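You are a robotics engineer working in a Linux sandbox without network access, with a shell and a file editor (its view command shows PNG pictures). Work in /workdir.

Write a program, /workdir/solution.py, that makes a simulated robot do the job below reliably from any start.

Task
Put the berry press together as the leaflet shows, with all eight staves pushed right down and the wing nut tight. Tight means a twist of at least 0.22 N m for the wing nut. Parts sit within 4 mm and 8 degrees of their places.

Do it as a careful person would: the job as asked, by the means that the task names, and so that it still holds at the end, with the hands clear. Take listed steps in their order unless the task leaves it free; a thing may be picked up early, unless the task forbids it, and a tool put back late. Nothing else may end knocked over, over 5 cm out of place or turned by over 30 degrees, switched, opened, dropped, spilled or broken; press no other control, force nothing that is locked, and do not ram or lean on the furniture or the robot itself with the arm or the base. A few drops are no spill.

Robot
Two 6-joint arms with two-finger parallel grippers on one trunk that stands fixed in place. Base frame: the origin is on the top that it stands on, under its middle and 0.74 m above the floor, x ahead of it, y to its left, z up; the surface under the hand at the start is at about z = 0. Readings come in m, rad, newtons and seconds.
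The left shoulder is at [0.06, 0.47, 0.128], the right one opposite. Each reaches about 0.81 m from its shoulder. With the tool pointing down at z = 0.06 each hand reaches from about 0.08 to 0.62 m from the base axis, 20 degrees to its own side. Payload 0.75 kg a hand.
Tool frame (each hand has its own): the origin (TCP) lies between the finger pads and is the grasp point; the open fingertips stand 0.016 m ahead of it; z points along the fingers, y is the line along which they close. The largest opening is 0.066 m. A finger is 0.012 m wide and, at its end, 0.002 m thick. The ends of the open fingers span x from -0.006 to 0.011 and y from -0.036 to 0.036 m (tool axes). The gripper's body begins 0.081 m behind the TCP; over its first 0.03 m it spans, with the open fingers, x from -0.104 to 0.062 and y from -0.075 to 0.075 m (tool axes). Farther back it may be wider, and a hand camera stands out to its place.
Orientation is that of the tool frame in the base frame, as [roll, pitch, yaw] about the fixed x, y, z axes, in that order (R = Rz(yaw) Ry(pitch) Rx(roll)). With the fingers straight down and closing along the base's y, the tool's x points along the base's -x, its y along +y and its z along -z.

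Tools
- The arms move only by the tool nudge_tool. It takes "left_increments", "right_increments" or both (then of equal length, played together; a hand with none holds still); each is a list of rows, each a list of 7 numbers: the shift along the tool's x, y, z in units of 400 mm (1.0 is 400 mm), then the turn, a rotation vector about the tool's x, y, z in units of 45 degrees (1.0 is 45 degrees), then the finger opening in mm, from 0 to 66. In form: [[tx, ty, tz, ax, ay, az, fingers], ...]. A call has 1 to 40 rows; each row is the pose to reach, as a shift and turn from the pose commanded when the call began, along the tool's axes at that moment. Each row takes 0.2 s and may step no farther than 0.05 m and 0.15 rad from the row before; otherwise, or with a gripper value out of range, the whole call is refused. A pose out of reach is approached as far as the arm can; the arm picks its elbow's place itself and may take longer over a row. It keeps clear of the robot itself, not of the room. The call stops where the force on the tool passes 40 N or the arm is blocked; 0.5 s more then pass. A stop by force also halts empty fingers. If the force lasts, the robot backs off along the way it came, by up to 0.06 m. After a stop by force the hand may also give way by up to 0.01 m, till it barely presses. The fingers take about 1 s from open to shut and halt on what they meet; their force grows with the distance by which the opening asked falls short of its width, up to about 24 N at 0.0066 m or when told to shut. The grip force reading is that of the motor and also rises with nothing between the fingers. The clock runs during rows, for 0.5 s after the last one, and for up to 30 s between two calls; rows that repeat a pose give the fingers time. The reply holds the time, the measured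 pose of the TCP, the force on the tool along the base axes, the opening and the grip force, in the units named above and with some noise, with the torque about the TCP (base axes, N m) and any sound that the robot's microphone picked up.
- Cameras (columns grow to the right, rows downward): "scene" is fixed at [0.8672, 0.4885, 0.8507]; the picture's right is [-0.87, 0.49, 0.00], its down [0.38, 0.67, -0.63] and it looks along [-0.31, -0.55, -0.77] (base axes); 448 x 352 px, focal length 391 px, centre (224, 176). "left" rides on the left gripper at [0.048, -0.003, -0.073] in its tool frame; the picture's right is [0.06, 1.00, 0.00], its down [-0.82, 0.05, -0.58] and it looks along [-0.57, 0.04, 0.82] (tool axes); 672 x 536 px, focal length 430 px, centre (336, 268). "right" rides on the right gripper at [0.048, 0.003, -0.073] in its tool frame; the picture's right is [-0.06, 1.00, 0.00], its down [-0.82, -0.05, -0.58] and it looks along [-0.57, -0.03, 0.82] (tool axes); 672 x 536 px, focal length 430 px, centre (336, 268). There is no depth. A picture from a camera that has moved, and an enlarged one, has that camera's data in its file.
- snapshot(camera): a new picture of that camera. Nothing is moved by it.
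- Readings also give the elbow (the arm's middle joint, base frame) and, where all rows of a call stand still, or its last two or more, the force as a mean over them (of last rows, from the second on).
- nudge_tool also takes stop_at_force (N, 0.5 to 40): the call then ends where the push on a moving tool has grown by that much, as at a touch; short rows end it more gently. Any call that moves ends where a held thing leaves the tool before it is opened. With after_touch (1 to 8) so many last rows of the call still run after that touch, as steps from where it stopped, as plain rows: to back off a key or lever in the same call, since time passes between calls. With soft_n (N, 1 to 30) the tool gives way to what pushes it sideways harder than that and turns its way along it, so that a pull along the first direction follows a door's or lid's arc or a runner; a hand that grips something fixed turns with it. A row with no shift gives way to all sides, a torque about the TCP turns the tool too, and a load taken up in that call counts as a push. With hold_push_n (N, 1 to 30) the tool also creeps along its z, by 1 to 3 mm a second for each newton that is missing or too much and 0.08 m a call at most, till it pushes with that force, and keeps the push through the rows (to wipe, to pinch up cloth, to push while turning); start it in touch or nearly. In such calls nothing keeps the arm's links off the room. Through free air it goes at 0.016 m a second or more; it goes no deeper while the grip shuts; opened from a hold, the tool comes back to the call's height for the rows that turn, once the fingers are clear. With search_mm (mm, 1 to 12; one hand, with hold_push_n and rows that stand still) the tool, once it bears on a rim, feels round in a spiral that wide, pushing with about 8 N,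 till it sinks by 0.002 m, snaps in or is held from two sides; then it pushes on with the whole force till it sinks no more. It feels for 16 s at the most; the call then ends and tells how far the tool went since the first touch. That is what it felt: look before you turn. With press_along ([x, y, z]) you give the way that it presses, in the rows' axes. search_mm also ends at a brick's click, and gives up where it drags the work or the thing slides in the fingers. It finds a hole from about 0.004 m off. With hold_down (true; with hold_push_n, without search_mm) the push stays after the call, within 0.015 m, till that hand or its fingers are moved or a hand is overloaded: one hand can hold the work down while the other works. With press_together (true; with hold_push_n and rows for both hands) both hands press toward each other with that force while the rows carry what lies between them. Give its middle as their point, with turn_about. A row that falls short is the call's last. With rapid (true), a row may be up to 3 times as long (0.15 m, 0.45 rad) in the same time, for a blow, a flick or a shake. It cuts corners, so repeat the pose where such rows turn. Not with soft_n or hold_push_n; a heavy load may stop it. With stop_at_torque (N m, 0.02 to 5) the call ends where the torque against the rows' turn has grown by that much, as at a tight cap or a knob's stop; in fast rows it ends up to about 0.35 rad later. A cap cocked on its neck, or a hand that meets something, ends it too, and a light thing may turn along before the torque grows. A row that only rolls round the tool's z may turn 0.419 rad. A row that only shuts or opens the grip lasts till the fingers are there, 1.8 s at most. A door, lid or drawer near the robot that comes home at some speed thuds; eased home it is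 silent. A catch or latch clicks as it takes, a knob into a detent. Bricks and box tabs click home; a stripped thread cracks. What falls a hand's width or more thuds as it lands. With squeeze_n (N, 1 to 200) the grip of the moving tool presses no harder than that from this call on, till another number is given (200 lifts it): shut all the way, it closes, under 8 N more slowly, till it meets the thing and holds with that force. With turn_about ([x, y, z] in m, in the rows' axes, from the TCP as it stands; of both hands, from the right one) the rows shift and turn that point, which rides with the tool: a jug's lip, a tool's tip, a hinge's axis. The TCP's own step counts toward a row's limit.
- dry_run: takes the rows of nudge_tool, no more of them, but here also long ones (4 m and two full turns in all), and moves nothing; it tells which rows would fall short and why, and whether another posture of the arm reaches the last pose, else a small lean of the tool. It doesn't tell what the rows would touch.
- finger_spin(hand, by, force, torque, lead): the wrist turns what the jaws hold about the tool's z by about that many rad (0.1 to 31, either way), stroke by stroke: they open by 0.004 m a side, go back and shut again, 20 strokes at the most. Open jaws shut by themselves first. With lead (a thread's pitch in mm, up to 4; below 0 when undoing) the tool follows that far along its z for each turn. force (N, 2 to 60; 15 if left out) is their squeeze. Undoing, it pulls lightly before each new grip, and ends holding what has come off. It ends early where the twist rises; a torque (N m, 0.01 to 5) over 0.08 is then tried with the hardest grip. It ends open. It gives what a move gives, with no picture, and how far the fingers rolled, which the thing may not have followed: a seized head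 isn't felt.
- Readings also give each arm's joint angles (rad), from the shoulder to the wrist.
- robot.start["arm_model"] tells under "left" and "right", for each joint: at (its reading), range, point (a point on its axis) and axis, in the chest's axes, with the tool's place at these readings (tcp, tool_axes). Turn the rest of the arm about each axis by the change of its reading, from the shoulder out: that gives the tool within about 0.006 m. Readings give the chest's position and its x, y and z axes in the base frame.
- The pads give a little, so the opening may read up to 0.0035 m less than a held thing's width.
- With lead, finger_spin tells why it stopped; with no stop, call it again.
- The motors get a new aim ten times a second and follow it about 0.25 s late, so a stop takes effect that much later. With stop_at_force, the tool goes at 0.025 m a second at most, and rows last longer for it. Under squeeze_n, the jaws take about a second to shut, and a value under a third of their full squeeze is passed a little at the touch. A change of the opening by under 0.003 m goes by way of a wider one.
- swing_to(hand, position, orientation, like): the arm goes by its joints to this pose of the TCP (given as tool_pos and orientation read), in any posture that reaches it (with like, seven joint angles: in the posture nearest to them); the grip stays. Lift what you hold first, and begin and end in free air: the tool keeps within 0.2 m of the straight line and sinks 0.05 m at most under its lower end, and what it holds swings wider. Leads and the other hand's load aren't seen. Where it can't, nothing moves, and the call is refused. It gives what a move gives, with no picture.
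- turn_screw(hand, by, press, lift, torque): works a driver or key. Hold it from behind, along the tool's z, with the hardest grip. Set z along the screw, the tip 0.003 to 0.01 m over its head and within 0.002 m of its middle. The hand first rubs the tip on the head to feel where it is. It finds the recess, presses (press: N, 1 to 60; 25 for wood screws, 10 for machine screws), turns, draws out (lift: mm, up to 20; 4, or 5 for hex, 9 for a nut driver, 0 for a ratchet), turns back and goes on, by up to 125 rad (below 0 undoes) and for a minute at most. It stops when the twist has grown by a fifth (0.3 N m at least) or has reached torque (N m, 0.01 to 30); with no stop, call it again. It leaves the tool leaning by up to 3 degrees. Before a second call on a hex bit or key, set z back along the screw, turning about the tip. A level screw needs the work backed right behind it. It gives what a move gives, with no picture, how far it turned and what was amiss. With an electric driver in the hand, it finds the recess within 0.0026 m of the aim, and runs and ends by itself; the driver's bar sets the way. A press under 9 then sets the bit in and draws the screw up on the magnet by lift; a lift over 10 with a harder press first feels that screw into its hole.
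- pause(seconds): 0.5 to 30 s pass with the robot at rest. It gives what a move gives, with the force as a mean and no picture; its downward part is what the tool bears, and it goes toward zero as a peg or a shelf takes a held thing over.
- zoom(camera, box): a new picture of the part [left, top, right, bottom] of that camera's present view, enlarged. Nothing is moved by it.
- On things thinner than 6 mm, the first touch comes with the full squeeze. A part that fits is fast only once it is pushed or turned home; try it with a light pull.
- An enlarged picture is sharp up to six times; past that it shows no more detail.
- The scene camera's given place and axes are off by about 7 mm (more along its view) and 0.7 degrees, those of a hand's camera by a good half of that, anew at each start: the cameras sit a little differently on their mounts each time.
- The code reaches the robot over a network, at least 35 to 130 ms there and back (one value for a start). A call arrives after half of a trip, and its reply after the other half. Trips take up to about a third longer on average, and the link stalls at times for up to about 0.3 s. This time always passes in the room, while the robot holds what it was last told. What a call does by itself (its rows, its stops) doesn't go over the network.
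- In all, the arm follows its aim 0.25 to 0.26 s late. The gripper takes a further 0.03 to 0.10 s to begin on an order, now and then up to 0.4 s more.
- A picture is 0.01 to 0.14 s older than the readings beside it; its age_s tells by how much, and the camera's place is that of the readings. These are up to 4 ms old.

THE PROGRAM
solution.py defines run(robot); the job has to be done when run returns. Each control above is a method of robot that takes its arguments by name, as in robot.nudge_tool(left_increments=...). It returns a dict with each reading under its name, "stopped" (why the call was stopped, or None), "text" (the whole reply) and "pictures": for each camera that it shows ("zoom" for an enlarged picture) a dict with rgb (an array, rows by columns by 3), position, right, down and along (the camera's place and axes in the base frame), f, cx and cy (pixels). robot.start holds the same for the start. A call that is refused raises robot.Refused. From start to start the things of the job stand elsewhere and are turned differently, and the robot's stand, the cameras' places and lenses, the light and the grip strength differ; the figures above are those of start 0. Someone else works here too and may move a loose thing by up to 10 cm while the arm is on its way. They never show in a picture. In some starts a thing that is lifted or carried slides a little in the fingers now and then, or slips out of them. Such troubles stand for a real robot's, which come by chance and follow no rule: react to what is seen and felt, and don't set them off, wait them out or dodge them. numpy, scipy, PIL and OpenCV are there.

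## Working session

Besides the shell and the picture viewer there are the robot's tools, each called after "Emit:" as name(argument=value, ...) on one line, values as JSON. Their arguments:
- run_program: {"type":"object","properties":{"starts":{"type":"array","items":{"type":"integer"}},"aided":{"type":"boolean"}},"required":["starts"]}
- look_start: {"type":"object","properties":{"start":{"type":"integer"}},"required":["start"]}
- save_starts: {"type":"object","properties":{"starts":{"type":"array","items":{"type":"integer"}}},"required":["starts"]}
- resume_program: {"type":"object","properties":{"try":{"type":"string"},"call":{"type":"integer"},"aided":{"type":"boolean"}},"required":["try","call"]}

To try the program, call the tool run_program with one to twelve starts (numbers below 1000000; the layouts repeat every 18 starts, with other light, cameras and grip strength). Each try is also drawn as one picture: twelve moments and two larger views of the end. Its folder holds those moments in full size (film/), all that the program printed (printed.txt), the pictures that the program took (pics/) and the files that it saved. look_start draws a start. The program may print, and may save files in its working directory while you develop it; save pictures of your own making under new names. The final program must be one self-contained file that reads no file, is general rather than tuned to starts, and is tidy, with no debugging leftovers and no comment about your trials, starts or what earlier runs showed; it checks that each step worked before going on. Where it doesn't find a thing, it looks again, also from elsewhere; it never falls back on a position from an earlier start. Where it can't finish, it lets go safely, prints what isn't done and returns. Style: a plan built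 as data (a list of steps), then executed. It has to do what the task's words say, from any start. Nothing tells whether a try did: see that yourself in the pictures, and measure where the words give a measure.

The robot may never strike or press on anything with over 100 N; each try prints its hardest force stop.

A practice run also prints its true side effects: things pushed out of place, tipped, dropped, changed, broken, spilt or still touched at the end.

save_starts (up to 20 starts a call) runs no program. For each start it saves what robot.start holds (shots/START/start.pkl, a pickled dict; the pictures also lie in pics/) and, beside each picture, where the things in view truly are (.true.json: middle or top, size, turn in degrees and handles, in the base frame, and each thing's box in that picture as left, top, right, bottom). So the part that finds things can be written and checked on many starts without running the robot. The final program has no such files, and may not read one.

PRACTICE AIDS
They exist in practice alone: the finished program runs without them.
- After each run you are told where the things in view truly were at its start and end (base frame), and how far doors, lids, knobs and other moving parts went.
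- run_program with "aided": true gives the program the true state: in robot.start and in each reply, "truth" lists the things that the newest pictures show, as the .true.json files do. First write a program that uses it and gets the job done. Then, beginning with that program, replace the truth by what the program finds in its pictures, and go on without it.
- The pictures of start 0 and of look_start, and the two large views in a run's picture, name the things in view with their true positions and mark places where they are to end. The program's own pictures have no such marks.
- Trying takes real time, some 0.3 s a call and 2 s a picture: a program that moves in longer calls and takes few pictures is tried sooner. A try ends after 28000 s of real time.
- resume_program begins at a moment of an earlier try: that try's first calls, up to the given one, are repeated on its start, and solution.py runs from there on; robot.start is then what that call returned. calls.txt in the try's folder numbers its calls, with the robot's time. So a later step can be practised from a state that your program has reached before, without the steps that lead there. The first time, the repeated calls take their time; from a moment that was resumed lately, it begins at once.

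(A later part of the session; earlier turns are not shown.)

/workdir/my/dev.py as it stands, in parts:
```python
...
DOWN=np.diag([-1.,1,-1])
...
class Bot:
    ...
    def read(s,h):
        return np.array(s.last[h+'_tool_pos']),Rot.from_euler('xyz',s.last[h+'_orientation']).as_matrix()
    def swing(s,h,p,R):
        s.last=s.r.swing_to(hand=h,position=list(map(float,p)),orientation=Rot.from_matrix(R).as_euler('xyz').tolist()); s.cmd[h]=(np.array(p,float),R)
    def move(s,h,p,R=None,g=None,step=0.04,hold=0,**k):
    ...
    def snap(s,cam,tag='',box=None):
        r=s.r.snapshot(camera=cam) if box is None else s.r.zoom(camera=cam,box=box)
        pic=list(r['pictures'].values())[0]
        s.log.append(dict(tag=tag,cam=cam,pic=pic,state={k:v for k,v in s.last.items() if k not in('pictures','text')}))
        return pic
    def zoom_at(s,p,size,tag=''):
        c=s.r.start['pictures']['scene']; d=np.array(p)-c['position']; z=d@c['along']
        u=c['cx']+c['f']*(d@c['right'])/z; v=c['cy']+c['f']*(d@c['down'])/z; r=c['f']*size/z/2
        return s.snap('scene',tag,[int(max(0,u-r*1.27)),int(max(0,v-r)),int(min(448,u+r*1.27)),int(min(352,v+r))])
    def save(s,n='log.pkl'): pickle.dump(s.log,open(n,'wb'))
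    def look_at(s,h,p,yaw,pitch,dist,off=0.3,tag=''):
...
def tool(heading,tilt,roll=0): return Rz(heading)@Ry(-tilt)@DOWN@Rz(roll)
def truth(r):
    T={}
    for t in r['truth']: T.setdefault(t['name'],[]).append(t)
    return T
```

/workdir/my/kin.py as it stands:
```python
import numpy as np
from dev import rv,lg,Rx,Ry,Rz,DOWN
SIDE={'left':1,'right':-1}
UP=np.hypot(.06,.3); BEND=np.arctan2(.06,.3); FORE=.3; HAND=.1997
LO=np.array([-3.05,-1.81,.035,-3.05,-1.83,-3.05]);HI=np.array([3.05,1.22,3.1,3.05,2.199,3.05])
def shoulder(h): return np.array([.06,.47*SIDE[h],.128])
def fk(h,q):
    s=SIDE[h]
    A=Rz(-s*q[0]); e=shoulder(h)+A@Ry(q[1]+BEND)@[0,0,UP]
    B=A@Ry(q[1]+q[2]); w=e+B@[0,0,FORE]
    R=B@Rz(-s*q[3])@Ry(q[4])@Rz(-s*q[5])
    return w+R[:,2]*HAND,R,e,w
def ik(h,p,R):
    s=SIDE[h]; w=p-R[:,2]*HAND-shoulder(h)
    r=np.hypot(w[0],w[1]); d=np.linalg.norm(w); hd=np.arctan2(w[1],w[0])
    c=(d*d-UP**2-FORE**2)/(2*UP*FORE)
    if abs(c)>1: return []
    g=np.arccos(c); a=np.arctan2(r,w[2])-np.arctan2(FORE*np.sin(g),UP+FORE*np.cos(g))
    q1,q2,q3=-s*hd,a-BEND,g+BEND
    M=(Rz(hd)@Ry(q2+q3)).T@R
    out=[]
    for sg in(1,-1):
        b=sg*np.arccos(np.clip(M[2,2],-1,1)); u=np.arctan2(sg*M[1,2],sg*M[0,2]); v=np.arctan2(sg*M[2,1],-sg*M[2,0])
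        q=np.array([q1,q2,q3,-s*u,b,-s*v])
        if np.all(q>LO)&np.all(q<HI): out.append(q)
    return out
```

View /workdir/my/a.png

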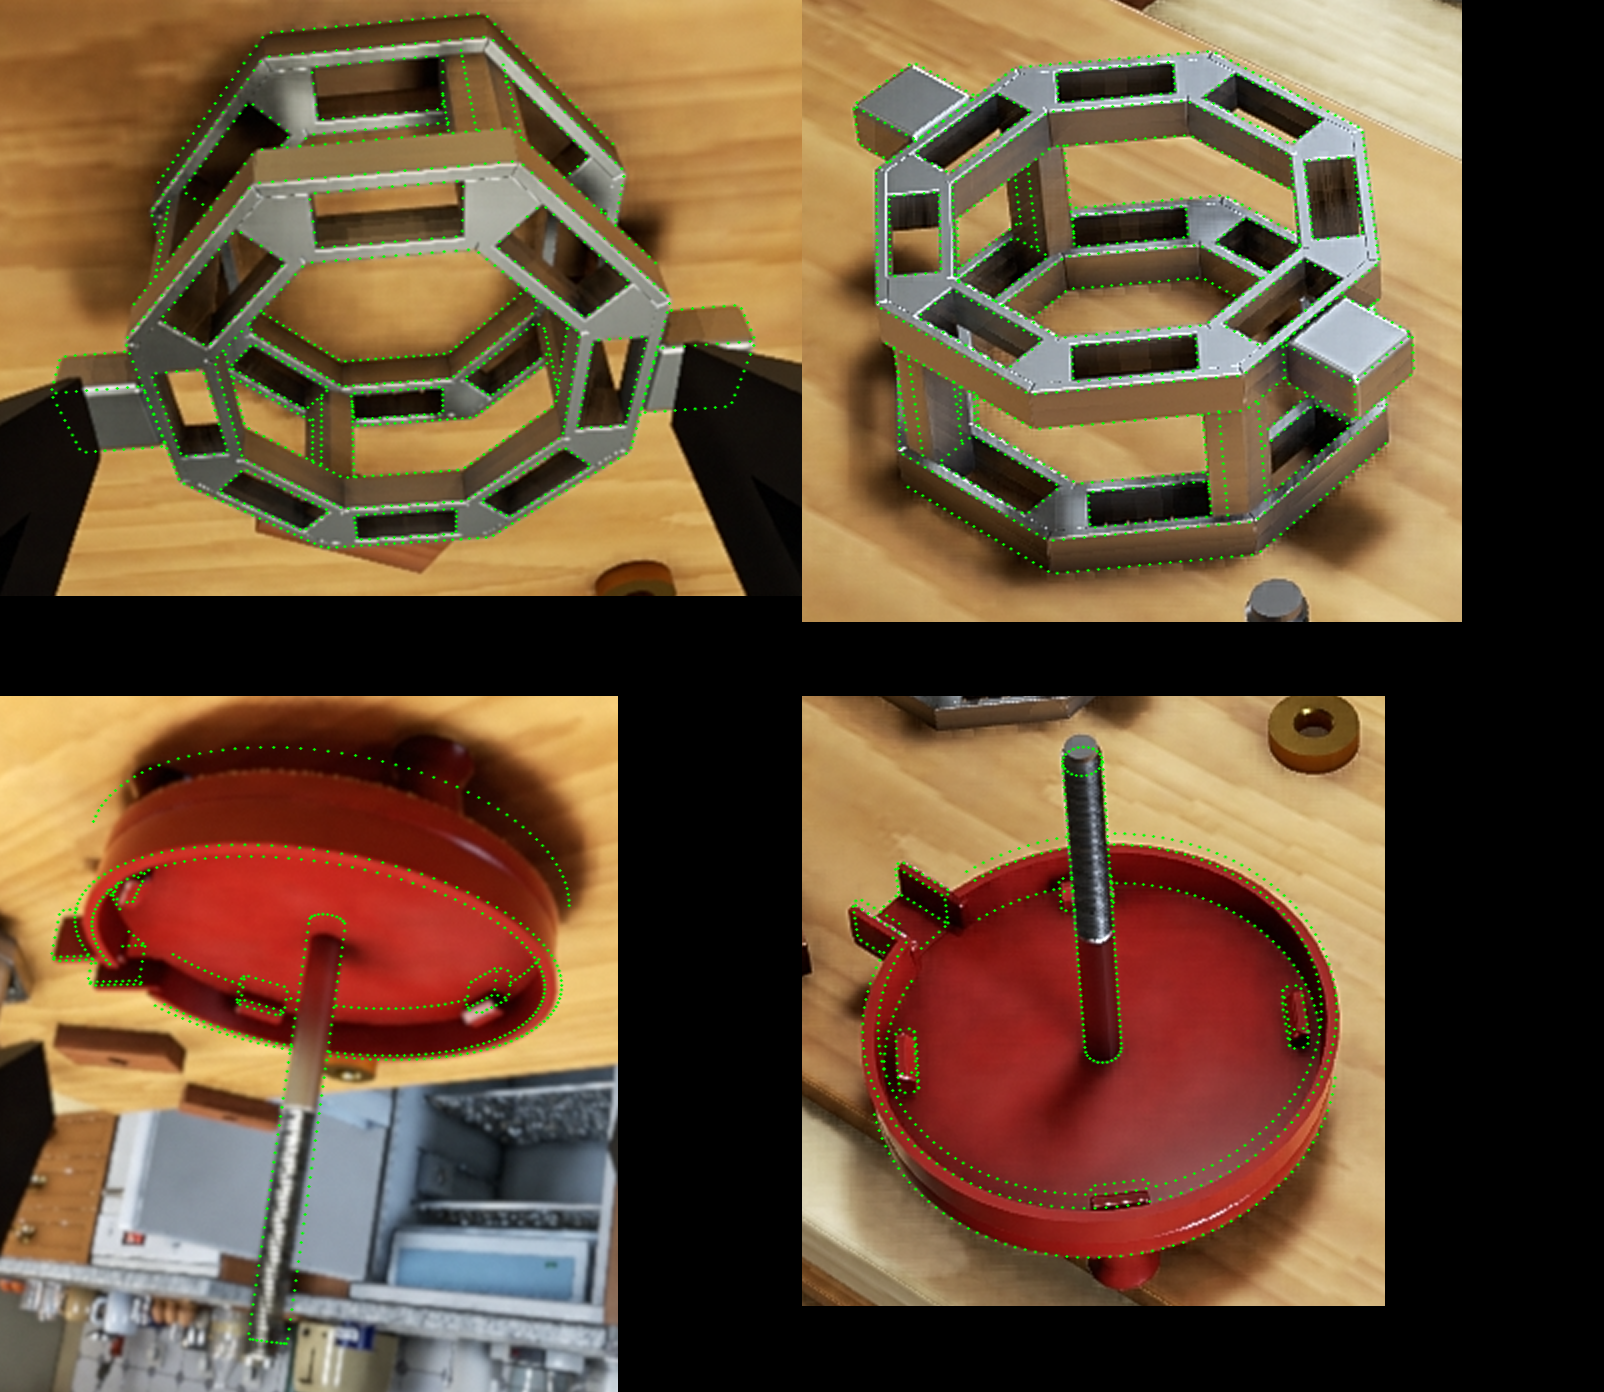

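```bash
cd /workdir; cat > solution.py <<'E'
import sys; sys.path.insert(0,'/workdir/my')
from dev import *
import kin
def run(robot):
    b=Bot(robot)
    T={k:[np.array(t['centre']) for t in v] for k,v in truth(robot.start).items()}
    b.zoom_at(T['press pan'][0],0.24,'pan')
    for n in ('wing nut','oak stave','thrust collar','drain tube','pressing plate','pressing block'): b.zoom_at(T[n][0],0.12,n)
    b.swing('left',[0.42,0.25,0.25],DOWN); b.swing('right',[0.42,-0.25,0.24],DOWN)
    c=T['stave cage'][0]
    for yaw in (0.5,1.2,1.9,2.6,1.9,0.5,-0.2,-0.9,-1.6,-2.3,-1.6,-0.2):
        b.look_at('right',c,yaw,0,0.245,off=0.25,tag='calR')
    for yaw,pitch,d in ((0.5,0.3,0.25),(0.5,-0.3,0.27),(0.5,-0.6,0.3),(-0.3,-0.6,0.3),(1.3,-0.6,0.3),(0.5,-0.9,0.33),(0.5,0,0.3),(0.5,0,0.21)):
        b.look_at('right',c,yaw,pitch,d,off=0.3,tag='calR')
    p0,R0=b.cmd['right']
    for ax in range(3):
        out=[]
        for k in (1,2,3,4,5,6,5,4,3,2,1,0,-1,-2,-3,-4,-5,-6,0):
            b.move('right',p0+np.eye(3)[ax]*k*0.002); out.append((b.read('right')[0]-p0)*1000)
        print('axis',ax); print(np.array(out).T.round(1))
    c=np.mean(T['oak stave'],0)
    for yaw,pitch,d in ((-0.5,0,0.22),(-0.5,0.3,0.22),(0.3,0,0.22),(1.0,0,0.22),(-1.3,0,0.22),(-2.0,0,0.22),(-0.5,-0.3,0.25),(-0.5,-0.6,0.28),(-1.2,-0.6,0.28),(-1.2,-0.9,0.3),(-0.5,0,0.3)):
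        b.look_at('left',c,yaw,pitch,d,off=0.3,tag='calL')
    p=T['press pan'][0]*[1,1,0]+[0,0,0.06]
    for yaw,pitch in [(-0.8,-0.3),(-1.2,-0.4),(-0.5,-0.5)]:
        b.look_at('left',p,yaw,pitch,0.30,off=0.35,tag='pan')
    b.move('left',[0.42,0.3,0.1],tool(-0.5,-0.2))
    for g in (66,44,28,12):
        b.move('left',b.cmd['left'][0],g=g,hold=5); b.snap('left','fingers')
    b.save()
E
```

```text
(no output)
```

Emit:
run_program(starts=[12,15], aided=true)

```text
start 12: the program ran to its end; ended at 136 s after 139 calls; force stops 0; side effects: none; picture: runs/007_start12/film.png
truly, at the start (base frame, m): press pan middle [0.474, -0.033, 0.1], turned -20.0 degrees; stave cage middle [0.455, -0.251, 0.044], turned 91.0 degrees; oak stave middle [0.529, 0.11, 0.02], turned 1.0 degrees; oak stave middle [0.528, 0.172, 0.02], turned 1.0 degrees; oak stave middle [0.526, 0.234, 0.02], turned 1.0 degrees; oak stave middle [0.525, 0.296, 0.02], turned 1.0 degrees; oak stave middle [0.409, 0.108, 0.02], turned 1.0 degrees; oak stave middle [0.408, 0.17, 0.02], turned 1.0 degrees; oak stave middle [0.407, 0.232, 0.02], turned 1.0 degrees; oak stave middle [0.405, 0.294, 0.02], turned 1.0 degrees; drain tube middle [0.522, -0.447, 0.039], turned 54.0 degrees; pressing plate middle [0.415, -0.49, 0.025], turned -23.0 degrees; pressing block middle [0.569, -0.267, 0.022], turned -119.0 degrees; pressing block middle [0.683, -0.291, 0.022], turned -148.0 degrees; thrust collar middle [0.639, -0.147, 0.019], turned 150.0 degrees; wing nut middle [0.622, 0.202, 0.028], turned 91.0 degrees
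truly, at the end (base frame, m): press pan middle [0.474, -0.033, 0.1], turned -20.0 degrees; stave cage middle [0.455, -0.251, 0.044], turned 91.0 degrees; oak stave middle [0.529, 0.11, 0.02], turned 1.0 degrees; oak stave middle [0.528, 0.172, 0.02], turned 1.0 degrees; oak stave middle [0.526, 0.234, 0.02], turned 1.0 degrees; oak stave middle [0.525, 0.296, 0.02], turned 1.0 degrees; oak stave middle [0.409, 0.108, 0.02], turned 1.0 degrees; oak stave middle [0.408, 0.17, 0.02], turned 1.0 degrees; oak stave middle [0.407, 0.232, 0.02], turned 1.0 degrees; oak stave middle [0.405, 0.294, 0.02], turned 1.0 degrees; drain tube middle [0.522, -0.447, 0.039], turned 54.0 degrees; pressing plate middle [0.415, -0.49, 0.025], turned -23.0 degrees; pressing block middle [0.569, -0.267, 0.022], turned -119.0 degrees; pressing block middle [0.683, -0.291, 0.022], turned -148.0 degrees; thrust collar middle [0.639, -0.147, 0.019], turned 150.0 degrees; wing nut middle [0.622, 0.202, 0.028], turned 91.0 degrees
6 -13.8 -12.8 -12.2  -6.8]]
axis 1
[[ -1.8  -1.8  -1.9  -1.6  -2.   -2.3  -2.2  -1.5  -0.6  -0.5   0.3  -0.4  -0.9  -0.9  -1.8  -1.   -0.7  -0.2  -2.9]
 [ -1.4   1.2   3.    5.5   6.9   8.8   8.9   8.    6.4   4.8   2.6   1.1  -0.2  -2.8  -4.8  -6.5  -9.1 -10.9  -0.6]
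 [ -6.7  -6.6  -6.5  -6.3  -6.9  -6.6  -6.5  -6.6  -6.6  -7.1  -8.7 -10.8 -12.4 -13.9 -13.8 -13.8 -13.9 -14.   -9.5]]
axis 2
[[ -3.4  -2.8  -2.9  -3.   -2.4  -2.8  -2.6  -1.6  -0.6  -0.9  -0.7  -0.7  -1.2  -1.3  -1.9  -1.8  -1.8  -1.7  -2.7]
 [ -0.8  -0.4  -0.7  -0.5  -0.3  -0.5  -0.4   0.    0.6   0.5   0.4   0.5   0.1   0.1  -0.4  -0.3  -0.3  -0.3  -0.9]
 [ -8.2  -5.5  -4.5  -2.7   0.3   0.5   0.6   0.6   0.4  -1.9  -2.8  -4.   -7.7  -8.6 -12.  -12.4 -14.1 -16.3  -9.9]]
calL [0.4522 0.2102 0.1572] [-0.8934 -1.8572 -6.974 ] [0.454  0.4056 0.3661] None [0.59, 0.41, 0.0, 1.258, -0.002, 1.485, 0.096]
UNREACHABLE [0.4884 0.1904 0.1561]
calL [0.4509 0.197  0.1572] [-1.7705  2.4281 -8.074 ] [0.5406 0.8871 0.0293] None [0.607, 0.429, 0.0, 1.232, 0.002, 1.499, 0.906]
calL [0.4579 0.1877 0.1572] [-0.5321  1.6172 -7.774 ] [ 0.7341  0.9308 -0.0222] None [0.616, 0.478, 0.0, 1.152, 0.0, 1.532, 1.616]
calL [0.4626 0.2184 0.1572] [  0.2263  -0.5944 -15.174 ] [1.1195 1.9543 0.2173] None [0.559, 0.452, 0.0, 1.22, 0.0, 1.51, -0.738]
calL [0.4742 0.2175 0.1572] [-2.3055  0.7288 -6.174 ] [0.6228 0.9497 0.0823] None [0.55, 0.463, 0.0, 1.171, -0.002, 1.527, -1.449]
calL [0.4024 0.2373 0.1708] [  1.2805   0.4512 -10.1793] [ 0.9319  1.5146 -0.2375] None [0.607, 0.038, 0.0, 1.777, -0.033, 1.059, 0.113]
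calL [0.3456 0.2684 0.1609] [-0.2829 -0.4988 -6.1041] [0.6342 1.2204 0.0045] None [0.668, -0.319, 0.0, 2.264, -0.155, 0.635, 0.269]
calL [0.4169 0.3311 0.1609] [-5.1397  2.0158 -6.7041] [ 0.564   0.9154 -0.0678] None [0.106, -0.075, 0.0, 2.025, 0.627, 1.005, -1.388]
calL [0.3973 0.3815 0.1209] [ 0.6621  0.0971 -3.6295] [ 0.4609  0.395  -0.1121] None [-0.197, -0.023, 0.0, 2.264, 1.075, 1.054, -2.044]
calL [0.4314 0.2215 0.2336] [-0.5459  1.1084 -7.6009] [0.4691 0.7883 0.0231] None [0.588, 0.319, 0.0, 1.145, 0.0, 1.693, 0.087]
pan [0.3945 0.0489 0.2433] [ -0.9871   2.2304 -10.8705] [1.1294 0.9753 0.0492] None [0.911, 0.461, 0.0, 0.929, -0.031, 1.482, 0.11]
pan [0.4262 0.0899 0.231 ] [  1.478   -1.0923 -19.3613] [1.625  1.6519 0.4501] None [0.74, 0.379, 0.0, 1.147, 0.175, 1.299, -0.469]
pan [0.3439 0.0381 0.2169] [  0.8122  -0.3806 -10.0438] [ 0.6612  0.6173 -0.1116] None [1.089, 0.274, 0.0, 1.353, -0.295, 1.122, 0.661]

start 15: the program ran to its end; ended at 141 s after 139 calls; force stops 0; side effects: none; picture: runs/007_start15/film.png
truly, at the start (base frame, m): press pan middle [0.554, -0.052, 0.1], turned -60.0 degrees; stave cage middle [0.447, -0.26, 0.044], turned 90.0 degrees; oak stave middle [0.527, 0.1, 0.02], turned 179.0 degrees; oak stave middle [0.526, 0.162, 0.02], turned 179.0 degrees; oak stave middle [0.526, 0.224, 0.02], turned 179.0 degrees; oak stave middle [0.526, 0.286, 0.02], turned 179.0 degrees; oak stave middle [0.407, 0.1, 0.02], turned 179.0 degrees; oak stave middle [0.406, 0.162, 0.02], turned 179.0 degrees; oak stave middle [0.406, 0.224, 0.02], turned 179.0 degrees; oak stave middle [0.406, 0.286, 0.02], turned 179.0 degrees; drain tube middle [0.633, -0.33, 0.039], turned 165.0 degrees; pressing plate middle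 [0.618, -0.42, 0.031], turned -126.0 degrees; pressing block middle [0.587, -0.295, 0.022], turned 90.0 degrees; pressing block middle [0.677, -0.235, 0.022], turned -19.0 degrees; thrust collar middle [0.67, 0.116, 0.019], turned 167.0 degrees; wing nut middle [0.621, 0.19, 0.028], turned 90.0 degrees
truly, at the end (base frame, m): press pan middle [0.554, -0.052, 0.1], turned -60.0 degrees; stave cage middle [0.447, -0.26, 0.044], turned 90.0 degrees; oak stave middle [0.527, 0.1, 0.02], turned 179.0 degrees; oak stave middle [0.526, 0.162, 0.02], turned 179.0 degrees; oak stave middle [0.526, 0.224, 0.02], turned 179.0 degrees; oak stave middle [0.526, 0.286, 0.02], turned 179.0 degrees; oak stave middle [0.407, 0.1, 0.02], turned 179.0 degrees; oak stave middle [0.406, 0.162, 0.02], turned 179.0 degrees; oak stave middle [0.406, 0.224, 0.02], turned 179.0 degrees; oak stave middle [0.406, 0.286, 0.02], turned 179.0 degrees; drain tube middle [0.633, -0.33, 0.039], turned 165.0 degrees; pressing plate middle [0.618, -0.42, 0.031], turned -126.0 degrees; pressing block middle [0.587, -0.295, 0.022], turned 90.0 degrees; pressing block middle [0.677, -0.235, 0.022], turned -19.0 degrees; thrust collar middle [0.67, 0.116, 0.019], turned 167.0 degrees; wing nut middle [0.621, 0.19, 0.028], turned 90.0 degrees
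 -1. ]
 [ -5.6  -7.   -6.3  -7.2  -7.3  -7.3  -7.2  -7.2 -11.  -13.2 -13.2 -13.3 -13.  -12.4 -12.9 -12.7 -12.1 -12.1  -5.9]]
axis 1
[[ -2.6  -2.4  -3.2  -3.1  -2.6  -2.4  -2.4  -1.4  -1.    0.2  -0.5  -0.9  -0.6  -0.3  -0.4  -0.4  -0.5  -0.9  -2.8]
 [ -0.5   1.    4.    5.5   7.5   9.3   9.5   8.    7.6   5.2   3.    1.   -0.8  -2.5  -4.4  -6.1  -8.6 -10.8  -2.1]
 [ -6.   -5.9  -5.7  -6.2  -5.6  -6.4  -6.3  -6.4  -6.4  -6.3  -8.6 -10.7 -11.7 -12.6 -11.9 -12.7 -13.  -12.6  -8.8]]
axis 2
[[ -2.7  -3.1  -2.1  -2.6  -2.2  -2.3  -2.2  -1.   -0.1  -0.6  -0.2  -0.4  -0.1  -0.6  -0.9  -1.   -0.7  -0.6  -3.7]
 [ -2.   -2.   -1.7  -1.9  -1.6  -1.7  -1.6  -1.   -0.8  -0.9  -0.7  -0.8  -0.6  -0.9  -1.3  -1.   -0.9  -0.8  -2.6]
 [ -7.1  -6.3  -2.5  -2.3  -0.4   1.2   1.6   1.5   1.3  -0.4  -1.4  -3.8  -5.2  -7.7  -9.8 -11.5 -12.1 -13.6 -11.3]]
calL [0.4513 0.2012 0.1572] [-3.6184  2.1428 -6.974 ] [0.9449 1.3127 0.4215] None [0.602, 0.424, 0.0, 1.239, 0.0, 1.51, 0.11]
UNREACHABLE [0.4876 0.1814 0.1561]
calL [0.45   0.188  0.1572] [-1.4955  2.5281 -6.974 ] [ 0.6192  1.0286 -0.3161] None [0.623, 0.449, 0.0, 1.199, 0.002, 1.517, 0.916]
calL [0.4571 0.1787 0.1572] [-1.2571  2.1172 -7.374 ] [ 0.7823  0.8998 -0.0216] None [0.632, 0.494, 0.0, 1.124, 0.0, 1.543, 1.63]
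calL [0.4617 0.2094 0.1572] [ -0.6987  -0.5944 -16.274 ] [ 1.2492  1.9274 -0.0111] None [0.578, 0.466, 0.0, 1.203, 0.0, 1.513, -0.724]
calL [0.4733 0.2085 0.1572] [-2.9305  0.2288 -7.374 ] [ 0.6242  0.9487 -0.0896] None [0.567, 0.48, 0.0, 1.148, 0.0, 1.532, -1.435]
calL [0.4015 0.2283 0.1708] [  0.5555   0.7512 -11.7793] [ 1.2005  1.4324 -0.1573] None [0.632, 0.052, 0.0, 1.765, -0.045, 1.061, 0.145]
calL [0.3447 0.2594 0.1609] [-0.8079  1.8012 -7.2041] [0.7381 1.2943 0.0994] None [0.693, -0.305, 0.0, 2.255, -0.178, 0.634, 0.305]
calL [0.4161 0.3221 0.1609] [-3.5647 -0.4842 -6.0041] [ 0.2621  0.8983 -0.0191] None [0.14, -0.07, 0.0, 2.016, 0.627, 0.99, -1.356]
calL [0.3965 0.3725 0.1209] [-0.8629 -0.1029 -1.2295] [ 0.2468  0.1563 -0.3345] None [-0.169, -0.037, 0.0, 2.274, 1.089, 1.04, -2.035]
calL [0.4306 0.2125 0.2336] [-1.4709  0.7084 -6.2009] [ 0.5529  0.9384 -0.1489] None [0.607, 0.339, 0.0, 1.114, 0.002, 1.71, 0.105]
UNREACHABLE [0.4745 0.0299 0.2433]
pan [0.5062 0.0709 0.231 ] [ 2.978  -0.3923 -4.6613] [0.1054 0.3587 0.2429] None [0.66, 0.817, 0.0, 0.342, 0.202, 1.641, -0.485]
pan [0.4239 0.0191 0.2169] [ -0.3878  -1.3806 -23.3438] [ 1.7773  1.5691 -0.3657] None [0.965, 0.518, 0.0, 1.007, -0.223, 1.211, 0.49]
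```

```bash
cd /workdir; ls -ld --time-style=full-iso runs/*/solution.py runs/*/film.png | tail -16; cat runs/007*/printed.txt | cut -c1-200
```

```text
-rw-r--r-- 1 agent agent  973890 1970-01-01 00:00:00.000000000 +0000 runs/003_start17/film.png
-rw-r--r-- 1 agent agent     380 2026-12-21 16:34:32.756943860 +0000 runs/003_start17/solution.py
-rw-r--r-- 1 agent agent 1142633 1970-01-01 00:00:00.000000000 +0000 runs/004_start17/film.png
-rw-r--r-- 1 agent agent     928 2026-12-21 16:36:41.744120506 +0000 runs/004_start17/solution.py
-rw-r--r-- 1 agent agent 1503460 1970-01-01 00:00:00.000000000 +0000 runs/005_start12/film.png
-rw-r--r-- 1 agent agent    1274 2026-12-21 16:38:56.357947534 +0000 runs/005_start12/solution.py
-rw-r--r-- 1 agent agent 1519016 1970-01-01 00:00:00.000000000 +0000 runs/006_start12/film.png
-rw-r--r-- 1 agent agent    2147 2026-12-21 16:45:02.027060877 +0000 runs/006_start12/solution.py
-rw-r--r-- 1 agent agent 1468576 1970-01-01 00:00:00.000000000 +0000 runs/007_start12/film.png
-rw-r--r-- 1 agent agent    1702 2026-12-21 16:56:51.065946333 +0000 runs/007_start12/solution.py
-rw-r--r-- 1 agent agent 1416885 1970-01-01 00:00:00.000000000 +0000 runs/007_start15/film.png
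-rw-r--r-- 1 agent agent    1702 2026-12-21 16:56:52.326435876 +0000 runs/007_start15/solution.py
calR [ 0.4439 -0.257   0.2084] [-0.1302  1.7475 -2.6835] [-0.2264  0.4639 -0.0807] None [0.51, 0.286, 0.0, 1.264, 0.0, 1.6, 0.01]
calR [ 0.4504 -0.2628  0.2084] [-1.5292 -1.3433 -6.5835] [-0.4412  1.0713 -0.373 ] None [0.487, 0.295, 0.0, 1.262, 0.002, 1.604, -0.707]
calR [ 0.4591 -0.2629  0.2084] [-1.978  -0.4634 -7.3835] [-0.4711  1.0253 -0.0245] None [0.48, 0.323, 0.0, 1.225, 0.0, 1.614, -1.421]
calR [ 0.4658 -0.2575  0.2084] [-1.3088 -1.9975 -7.4835] [-0.5939  0.964  -0.4772] None [0.48, 0.354, 0.0, 1.176, -0.002, 1.63, -2.114]
calR [ 0.4591 -0.2629  0.2084] [  1.222    1.3366 -13.7835] [-0.8769  1.4913  0.258 ] None [0.48, 0.344, 0.0, 1.215, -0.002, 1.613, -1.424]
calR [ 0.4439 -0.257   0.2084] [  1.4698  -0.4525 -13.3835] [-0.9336  1.5138  0.15  ] None [0.504, 0.304, 0.0, 1.272, -0.002, 1.597, 0.002]
calR [ 0.4426 -0.2485  0.2084] [ -0.8375  -2.406  -11.1835] [-0.8265  1.5709 -0.0205] None [0.52, 0.304, 0.0, 1.265, 0.002, 1.604, 0.719]
calR [ 0.4472 -0.2411  0.2084] [-1.959  -1.7809 -6.7835] [-0.3346  0.8765  0.4839] None [0.532, 0.319, 0.0, 1.229, 0.003, 1.611, 1.422]
calR [ 0.4554 -0.2384  0.2084] [-1.9683  0.1914 -6.8835] [-0.6008  1.1386  0.3609] None [0.531, 0.36, 0.0, 1.168, 0.002, 1.635, 2.124]
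calR [ 0.4634 -0.2416  0.2084] [-3.6044  0.5937 -6.6835] [-0.5219  0.9664  0.5356] None [0.52, 0.374, 0.0, 1.145, 0.002, 1.641, 2.808]
calR [ 0.4554 -0.2384  0.2084] [ 2.6317 -1.0086 -8.8835] [-0.5364  1.0841 -0.5549] None [0.524, 0.374, 0.0, 1.154, 0.002, 1.637, 2.133]
calR [ 0.4426 -0.2485  0.2084] [  1.1625   2.094  -14.1835] [-1.0844  1.7402 -0.0156] None [0.527, 0.321, 0.0, 1.25, 0.0, 1.607, 0.726]
UNREACHABLE [ 0.4763 -0.2394  0.2101]
calR [ 0.3804 -0.2918  0.2113] [ 0.8159  0.4628 -8.586 ] [-0.8848  1.2146 -0.3108] None [0.511, -0.143, 0.0, 1.843, -0.009, 1.169, 0.017]
calR [ 0.3197 -0.3249  0.1973] [ 0.0908 -0.1903 -7.4363] [-0.5545  1.0682  0.282 ] None [0.51, -0.55, 0.0, 2.314, -0.003, 0.799, 0.007]
calR [ 0.3077 -0.2054  0.1973] [-0.9224 -4.4583 -9.5363] [-0.7142  0.5162  0.0292] None [1.126, -0.073, 0.0, 1.909, -0.618, 1.283, 1.595]
calR [ 0.4138 -0.3995  0.1973] [-3.9616 -0.0549 -7.5363] [-0.1473  1.1559 -0.0415] None [-0.115, -0.082, 0.0, 1.909, 0.614, 1.286, -1.578]
calR [ 0.2614 -0.3567  0.1558] [ 0.1533 -2.1614 -2.0002] [-0.2797  0.6307  0.1051] None [0.506, -0.99, 0.0, 2.772, -0.007, 0.473, 0.009]
calR [ 0.4193 -0.2705  0.2576] [-1.5209  0.0916 -6.8009] [-0.5453  0.8122 -0.2517] None [0.51, 0.192, 0.0, 1.246, -0.002, 1.721, 0.012]
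calR [ 0.4427 -0.2577  0.1716] [ 0.8381 -0.5596 -1.8207] [-0.3264  0.4095 -0.2521] None [0.504, 0.284, 0.0, 1.386, -0.002, 1.48, 0.009]
axis 0
[[  0.7   1.1   3.    5.2   7.5   8.6   9.1   9.    6.1   5.2   4.    0.7  -0.4  -1.9  -4.3  -6.7  -7.7 -10.3  -2.9]
 [ -0.6  -0.5  -1.1  -0.8  -0.5  -0.6  -1.   -1.   -0.8  -0.6  -1.2  -0.9  -1.6  -1.    0.2  -1.2  -1.3  -1.4  -2. ]
 [ -3.6  -6.   -6.9  -6.9  -7.8  -6.9  -7.   -7.  -11.3 -12.4 -13.2 -12.1 -13.5 -12.6 -12.6 -13.8 -12.8 -12.2  -6.8]]
axis 1
[[ -1.8  -1.8  -1.9  -1.6  -2.   -2.3  -2.2  -1.5  -0.6  -0.5   0.3  -0.4  -0.9  -0.9  -1.8  -1.   -0.7  -0.2  -2.9]
 [ -1.4   1.2   3.    5.5   6.9   8.8   8.9   8.    6.4   4.8   2.6   1.1  -0.2  -2.8  -4.8  -6.5  -9.1 -10.9  -0.6]
 [ -6.7  -6.6  -6.5  -6.3  -6.9  -6.6  -6.5  -6.6  -6.6  -7.1  -8.7 -10.8 -12.4 -13.9 -13.8 -13.8 -13.9 -14.   -9.5]]
axis 2
[[ -3.4  -2.8  -2.9  -3.   -2.4  -2.8  -2.6  -1.6  -0.6  -0.9  -0.7  -0.7  -1.2  -1.3  -1.9  -1.8  -1.8  -1.7  -2.7]
 [ -0.8  -0.4  -0.7  -0.5  -0.3  -0.5  -0.4   0.    0.6   0.5   0.4   0.5   0.1   0.1  -0.4  -0.3  -0.3  -0.3  -0.9]
 [ -8.2  -5.5  -4.5  -2.7   0.3   0.5   0.6   0.6   0.4  -1.9  -2.8  -4.   -7.7  -8.6 -12.  -12.4 -14.1 -16.3  -9.9]]
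calL [0.4522 0.2102 0.1572] [-0.8934 -1.8572 -6.974 ] [0.454  0.4056 0.3661] None [0.59, 0.41, 0.0, 1.258, -0.002, 1.485, 0.096]
UNREACHABLE [0.4884 0.1904 0.1561]
calL [0.4509 0.197  0.1572] [-1.7705  2.4281 -8.074 ] [0.5406 0.8871 0.0293] None [0.607, 0.429, 0.0, 1.232, 0.002, 1.499, 0.906]
calL [0.4579 0.1877 0.1572] [-0.5321  1.6172 -7.774 ] [ 0.7341  0.9308 -0.0222] None [0.616, 0.478, 0.0, 1.152, 0.0, 1.532, 1.616]
calL [0.4626 0.2184 0.1572] [  0.2263  -0.5944 -15.174 ] [1.1195 1.9543 0.2173] None [0.559, 0.452, 0.0, 1.22, 0.0, 1.51, -0.738]
calL [0.4742 0.2175 0.1572] [-2.3055  0.7288 -6.174 ] [0.6228 0.9497 0.0823] None [0.55, 0.463, 0.0, 1.171, -0.002, 1.527, -1.449]
calL [0.4024 0.2373 0.1708] [  1.2805   0.4512 -10.1793] [ 0.9319  1.5146 -0.2375] None [0.607, 0.038, 0.0, 1.777, -0.033, 1.059, 0.113]
calL [0.3456 0.2684 0.1609] [-0.2829 -0.4988 -6.1041] [0.6342 1.2204 0.0045] None [0.668, -0.319, 0.0, 2.264, -0.155, 0.635, 0.269]
calL [0.4169 0.3311 0.1609] [-5.1397  2.0158 -6.7041] [ 0.564   0.9154 -0.0678] None [0.106, -0.075, 0.0, 2.025, 0.627, 1.005, -1.388]
calL [0.3973 0.3815 0.1209] [ 0.6621  0.0971 -3.6295] [ 0.4609  0.395  -0.1121] None [-0.197, -0.023, 0.0, 2.264, 1.075, 1.054, -2.044]
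calL [0.4314 0.2215 0.2336] [-0.5459  1.1084 -7.6009] [0.4691 0.7883 0.0231] None [0.588, 0.319, 0.0, 1.145, 0.0, 1.693, 0.087]
pan [0.3945 0.0489 0.2433] [ -0.9871   2.2304 -10.8705] [1.1294 0.9753 0.0492] None [0.911, 0.461, 0.0, 0.929, -0.031, 1.482, 0.11]
pan [0.4262 0.0899 0.231 ] [  1.478   -1.0923 -19.3613] [1.625  1.6519 0.4501] None [0.74, 0.379, 0.0, 1.147, 0.175, 1.299, -0.469]
pan [0.3439 0.0381 0.2169] [  0.8122  -0.3806 -10.0438] [ 0.6612  0.6173 -0.1116] None [1.089, 0.274, 0.0, 1.353, -0.295, 1.122, 0.661]
calR [ 0.4359 -0.266   0.2084] [ 0.3698  0.0475 -2.5835] [-0.418   0.8162 -0.1381] None [0.497, 0.248, 0.0, 1.319, 0.0, 1.592, -0.002]
calR [ 0.4424 -0.2718  0.2084] [-2.3292  0.0567 -6.4835] [-0.6462  1.0255 -0.0295] None [0.482, 0.255, 0.0, 1.323, -0.002, 1.587, -0.717]
calR [ 0.4511 -0.2719  0.2084] [-2.678   0.4366 -6.6835] [-0.5959  0.862  -0.1404] None [0.473, 0.279, 0.0, 1.288, -0.003, 1.593, -1.424]
calR [ 0.4578 -0.2665  0.2084] [-1.5088 -2.0975 -6.8835] [-0.4968  0.904  -0.3631] None [0.471, 0.309, 0.0, 1.243, -0.002, 1.606, -2.124]
calR [ 0.4511 -0.2719  0.2084] [  2.222    1.5366 -13.6835] [-0.9745  1.7598  0.5436] None [0.469, 0.309, 0.0, 1.267, -0.002, 1.6, -1.44]
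calR [ 0.4359 -0.266   0.2084] [  1.3698  -0.8525 -12.6835] [-0.8329  1.6999  0.4335] None [0.494, 0.262, 0.0, 1.332, 0.002, 1.581, -0.016]
calR [ 0.4346 -0.2575  0.2084] [ -1.5375  -0.906  -10.7835] [-0.9069  1.4691  0.0936] None [0.517, 0.262, 0.0, 1.326, 0.0, 1.585, 0.714]
calR [ 0.4392 -0.2501  0.2084] [-1.859  -0.8809 -7.0835] [-0.6192  0.8687  0.253 ] None [0.525, 0.279, 0.0, 1.288, 0.0, 1.593, 1.421]
calR [ 0.4474 -0.2474  0.2084] [-2.3683 -0.0086 -6.9835] [-0.6618  0.9126  0.0753] None [0.525, 0.312, 0.0, 1.237, -0.002, 1.611, 2.122]
calR [ 0.4554 -0.2506  0.2084] [-2.7044  0.2937 -7.3835] [-0.5918  0.8006  0.3654] None [0.51, 0.33, 0.0, 1.213, -0.002, 1.614, 2.803]
calR [ 0.4474 -0.2474  0.2084] [  1.8317  -0.4086 -11.9835] [-0.8755  1.3227 -0.2735] None [0.52, 0.33, 0.0, 1.229, -0.002, 1.609, 2.122]
calR [ 0.4346 -0.2575  0.2084] [  1.6625   2.294  -12.7835] [-0.914   1.4157 -0.2507] None [0.518, 0.278, 0.0, 1.311, 0.0, 1.585, 0.721]
calR [ 0.4683 -0.2484  0.2101] [-0.9105 -0.442  -6.4755] [-0.4151  0.9481 -0.3949] None [0.496, 0.674, 0.0, 0.668, 0.003, 2.117, 0.003]
calR [ 0.3724 -0.3008  0.2113] [ 0.0159  0.7628 -8.886 ] [-0.7974  1.523   0.1581] None [0.497, -0.18, 0.0, 1.881, 0.0, 1.169, -0.005]
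calR [ 0.3117 -0.3339  0.1973] [-0.9092 -0.8903 -4.5363] [-0.7715  0.9489  0.1741] None [0.494, -0.599, 0.0, 2.335, 0.0, 0.827, -0.01]
calR [ 0.2997 -0.2144  0.1973] [-1.5224 -2.9583 -6.5363] [-0.9861  0.7729  0.321 ] None [1.14, -0.106, 0.0, 1.934, -0.613, 1.3, 1.592]
calR [ 0.4058 -0.4085  0.1973] [-2.6616 -0.2549 -5.9363] [-0.0203  0.9711 -0.2512] None [-0.148, -0.103, 0.0, 1.93, 0.616, 1.302, -1.604]
calR [ 0.2534 -0.3657  0.1558] [-2.1467  0.8386 -1.7002] [-0.514   0.3717 -0.1909] None [0.522, -1.063, 0.0, 2.787, -0.044, 0.529, 0.047]
calR [ 0.4113 -0.2795  0.2576] [-1.3209 -0.0084 -7.8009] [-0.3557  0.7198  0.1483] None [0.499, 0.148, 0.0, 1.311, 0.0, 1.696, -0.005]
calR [ 0.4347 -0.2667  0.1716] [-1.3619 -0.0596 -2.5207] [-0.1674  0.2349  0.1486] None [0.499, 0.237, 0.0, 1.456, 0.0, 1.456, -0.005]
axis 0
[[ -0.7   1.    2.7   4.3   6.6   8.8   9.2   9.2   6.8   5.2   3.2   1.3  -0.8  -2.9  -4.4  -6.6  -9.  -11.3  -3.6]
 [ -0.6  -1.   -0.5  -0.2  -0.5   0.2   0.4   0.3  -1.   -1.8  -2.3  -1.7  -1.4  -1.5  -0.8  -0.8  -0.6  -0.5  -1. ]
 [ -5.6  -7.   -6.3  -7.2  -7.3  -7.3  -7.2  -7.2 -11.  -13.2 -13.2 -13.3 -13.  -12.4 -12.9 -12.7 -12.1 -12.1  -5.9]]
axis 1
[[ -2.6  -2.4  -3.2  -3.1  -2.6  -2.4  -2.4  -1.4  -1.    0.2  -0.5  -0.9  -0.6  -0.3  -0.4  -0.4  -0.5  -0.9  -2.8]
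 [ -0.5   1.    4.    5.5   7.5   9.3   9.5   8.    7.6   5.2   3.    1.   -0.8  -2.5  -4.4  -6.1  -8.6 -10.8  -2.1]
 [ -6.   -5.9  -5.7  -6.2  -5.6  -6.4  -6.3  -6.4  -6.4  -6.3  -8.6 -10.7 -11.7 -12.6 -11.9 -12.7 -13.  -12.6  -8.8]]
axis 2
[[ -2.7  -3.1  -2.1  -2.6  -2.2  -2.3  -2.2  -1.   -0.1  -0.6  -0.2  -0.4  -0.1  -0.6  -0.9  -1.   -0.7  -0.6  -3.7]
 [ -2.   -2.   -1.7  -1.9  -1.6  -1.7  -1.6  -1.   -0.8  -0.9  -0.7  -0.8  -0.6  -0.9  -1.3  -1.   -0.9  -0.8  -2.6]
 [ -7.1  -6.3  -2.5  -2.3  -0.4   1.2   1.6   1.5   1.3  -0.4  -1.4  -3.8  -5.2  -7.7  -9.8 -11.5 -12.1 -13.6 -11.3]]
calL [0.4513 0.2012 0.1572] [-3.6184  2.1428 -6.974 ] [0.9449 1.3127 0.4215] None [0.602, 0.424, 0.0, 1.239, 0.0, 1.51, 0.11]
UNREACHABLE [0.4876 0.1814 0.1561]
calL [0.45   0.188  0.1572] [-1.4955  2.5281 -6.974 ] [ 0.6192  1.0286 -0.3161] None [0.623, 0.449, 0.0, 1.199, 0.002, 1.517, 0.916]
calL [0.4571 0.1787 0.1572] [-1.2571  2.1172 -7.374 ] [ 0.7823  0.8998 -0.0216] None [0.632, 0.494, 0.0, 1.124, 0.0, 1.543, 1.63]
calL [0.4617 0.2094 0.1572] [ -0.6987  -0.5944 -16.274 ] [ 1.2492  1.9274 -0.0111] None [0.578, 0.466, 0.0, 1.203, 0.0, 1.513, -0.724]
calL [0.4733 0.2085 0.1572] [-2.9305  0.2288 -7.374 ] [ 0.6242  0.9487 -0.0896] None [0.567, 0.48, 0.0, 1.148, 0.0, 1.532, -1.435]
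calL [0.4015 0.2283 0.1708] [  0.5555   0.7512 -11.7793] [ 1.2005  1.4324 -0.1573] None [0.632, 0.052, 0.0, 1.765, -0.045, 1.061, 0.145]
calL [0.3447 0.2594 0.1609] [-0.8079  1.8012 -7.2041] [0.7381 1.2943 0.0994] None [0.693, -0.305, 0.0, 2.255, -0.178, 0.634, 0.305]
calL [0.4161 0.3221 0.1609] [-3.5647 -0.4842 -6.0041] [ 0.2621  0.8983 -0.0191] None [0.14, -0.07, 0.0, 2.016, 0.627, 0.99, -1.356]
calL [0.3965 0.3725 0.1209] [-0.8629 -0.1029 -1.2295] [ 0.2468  0.1563 -0.3345] None [-0.169, -0.037, 0.0, 2.274, 1.089, 1.04, -2.035]
calL [0.4306 0.2125 0.2336] [-1.4709  0.7084 -6.2009] [ 0.5529  0.9384 -0.1489] None [0.607, 0.339, 0.0, 1.114, 0.002, 1.71, 0.105]
UNREACHABLE [0.4745 0.0299 0.2433]
pan [0.5062 0.0709 0.231 ] [ 2.978  -0.3923 -4.6613] [0.1054 0.3587 0.2429] None [0.66, 0.817, 0.0, 0.342, 0.202, 1.641, -0.485]
pan [0.4239 0.0191 0.2169] [ -0.3878  -1.3806 -23.3438] [ 1.7773  1.5691 -0.3657] None [0.965, 0.518, 0.0, 1.007, -0.223, 1.211, 0.49]
```

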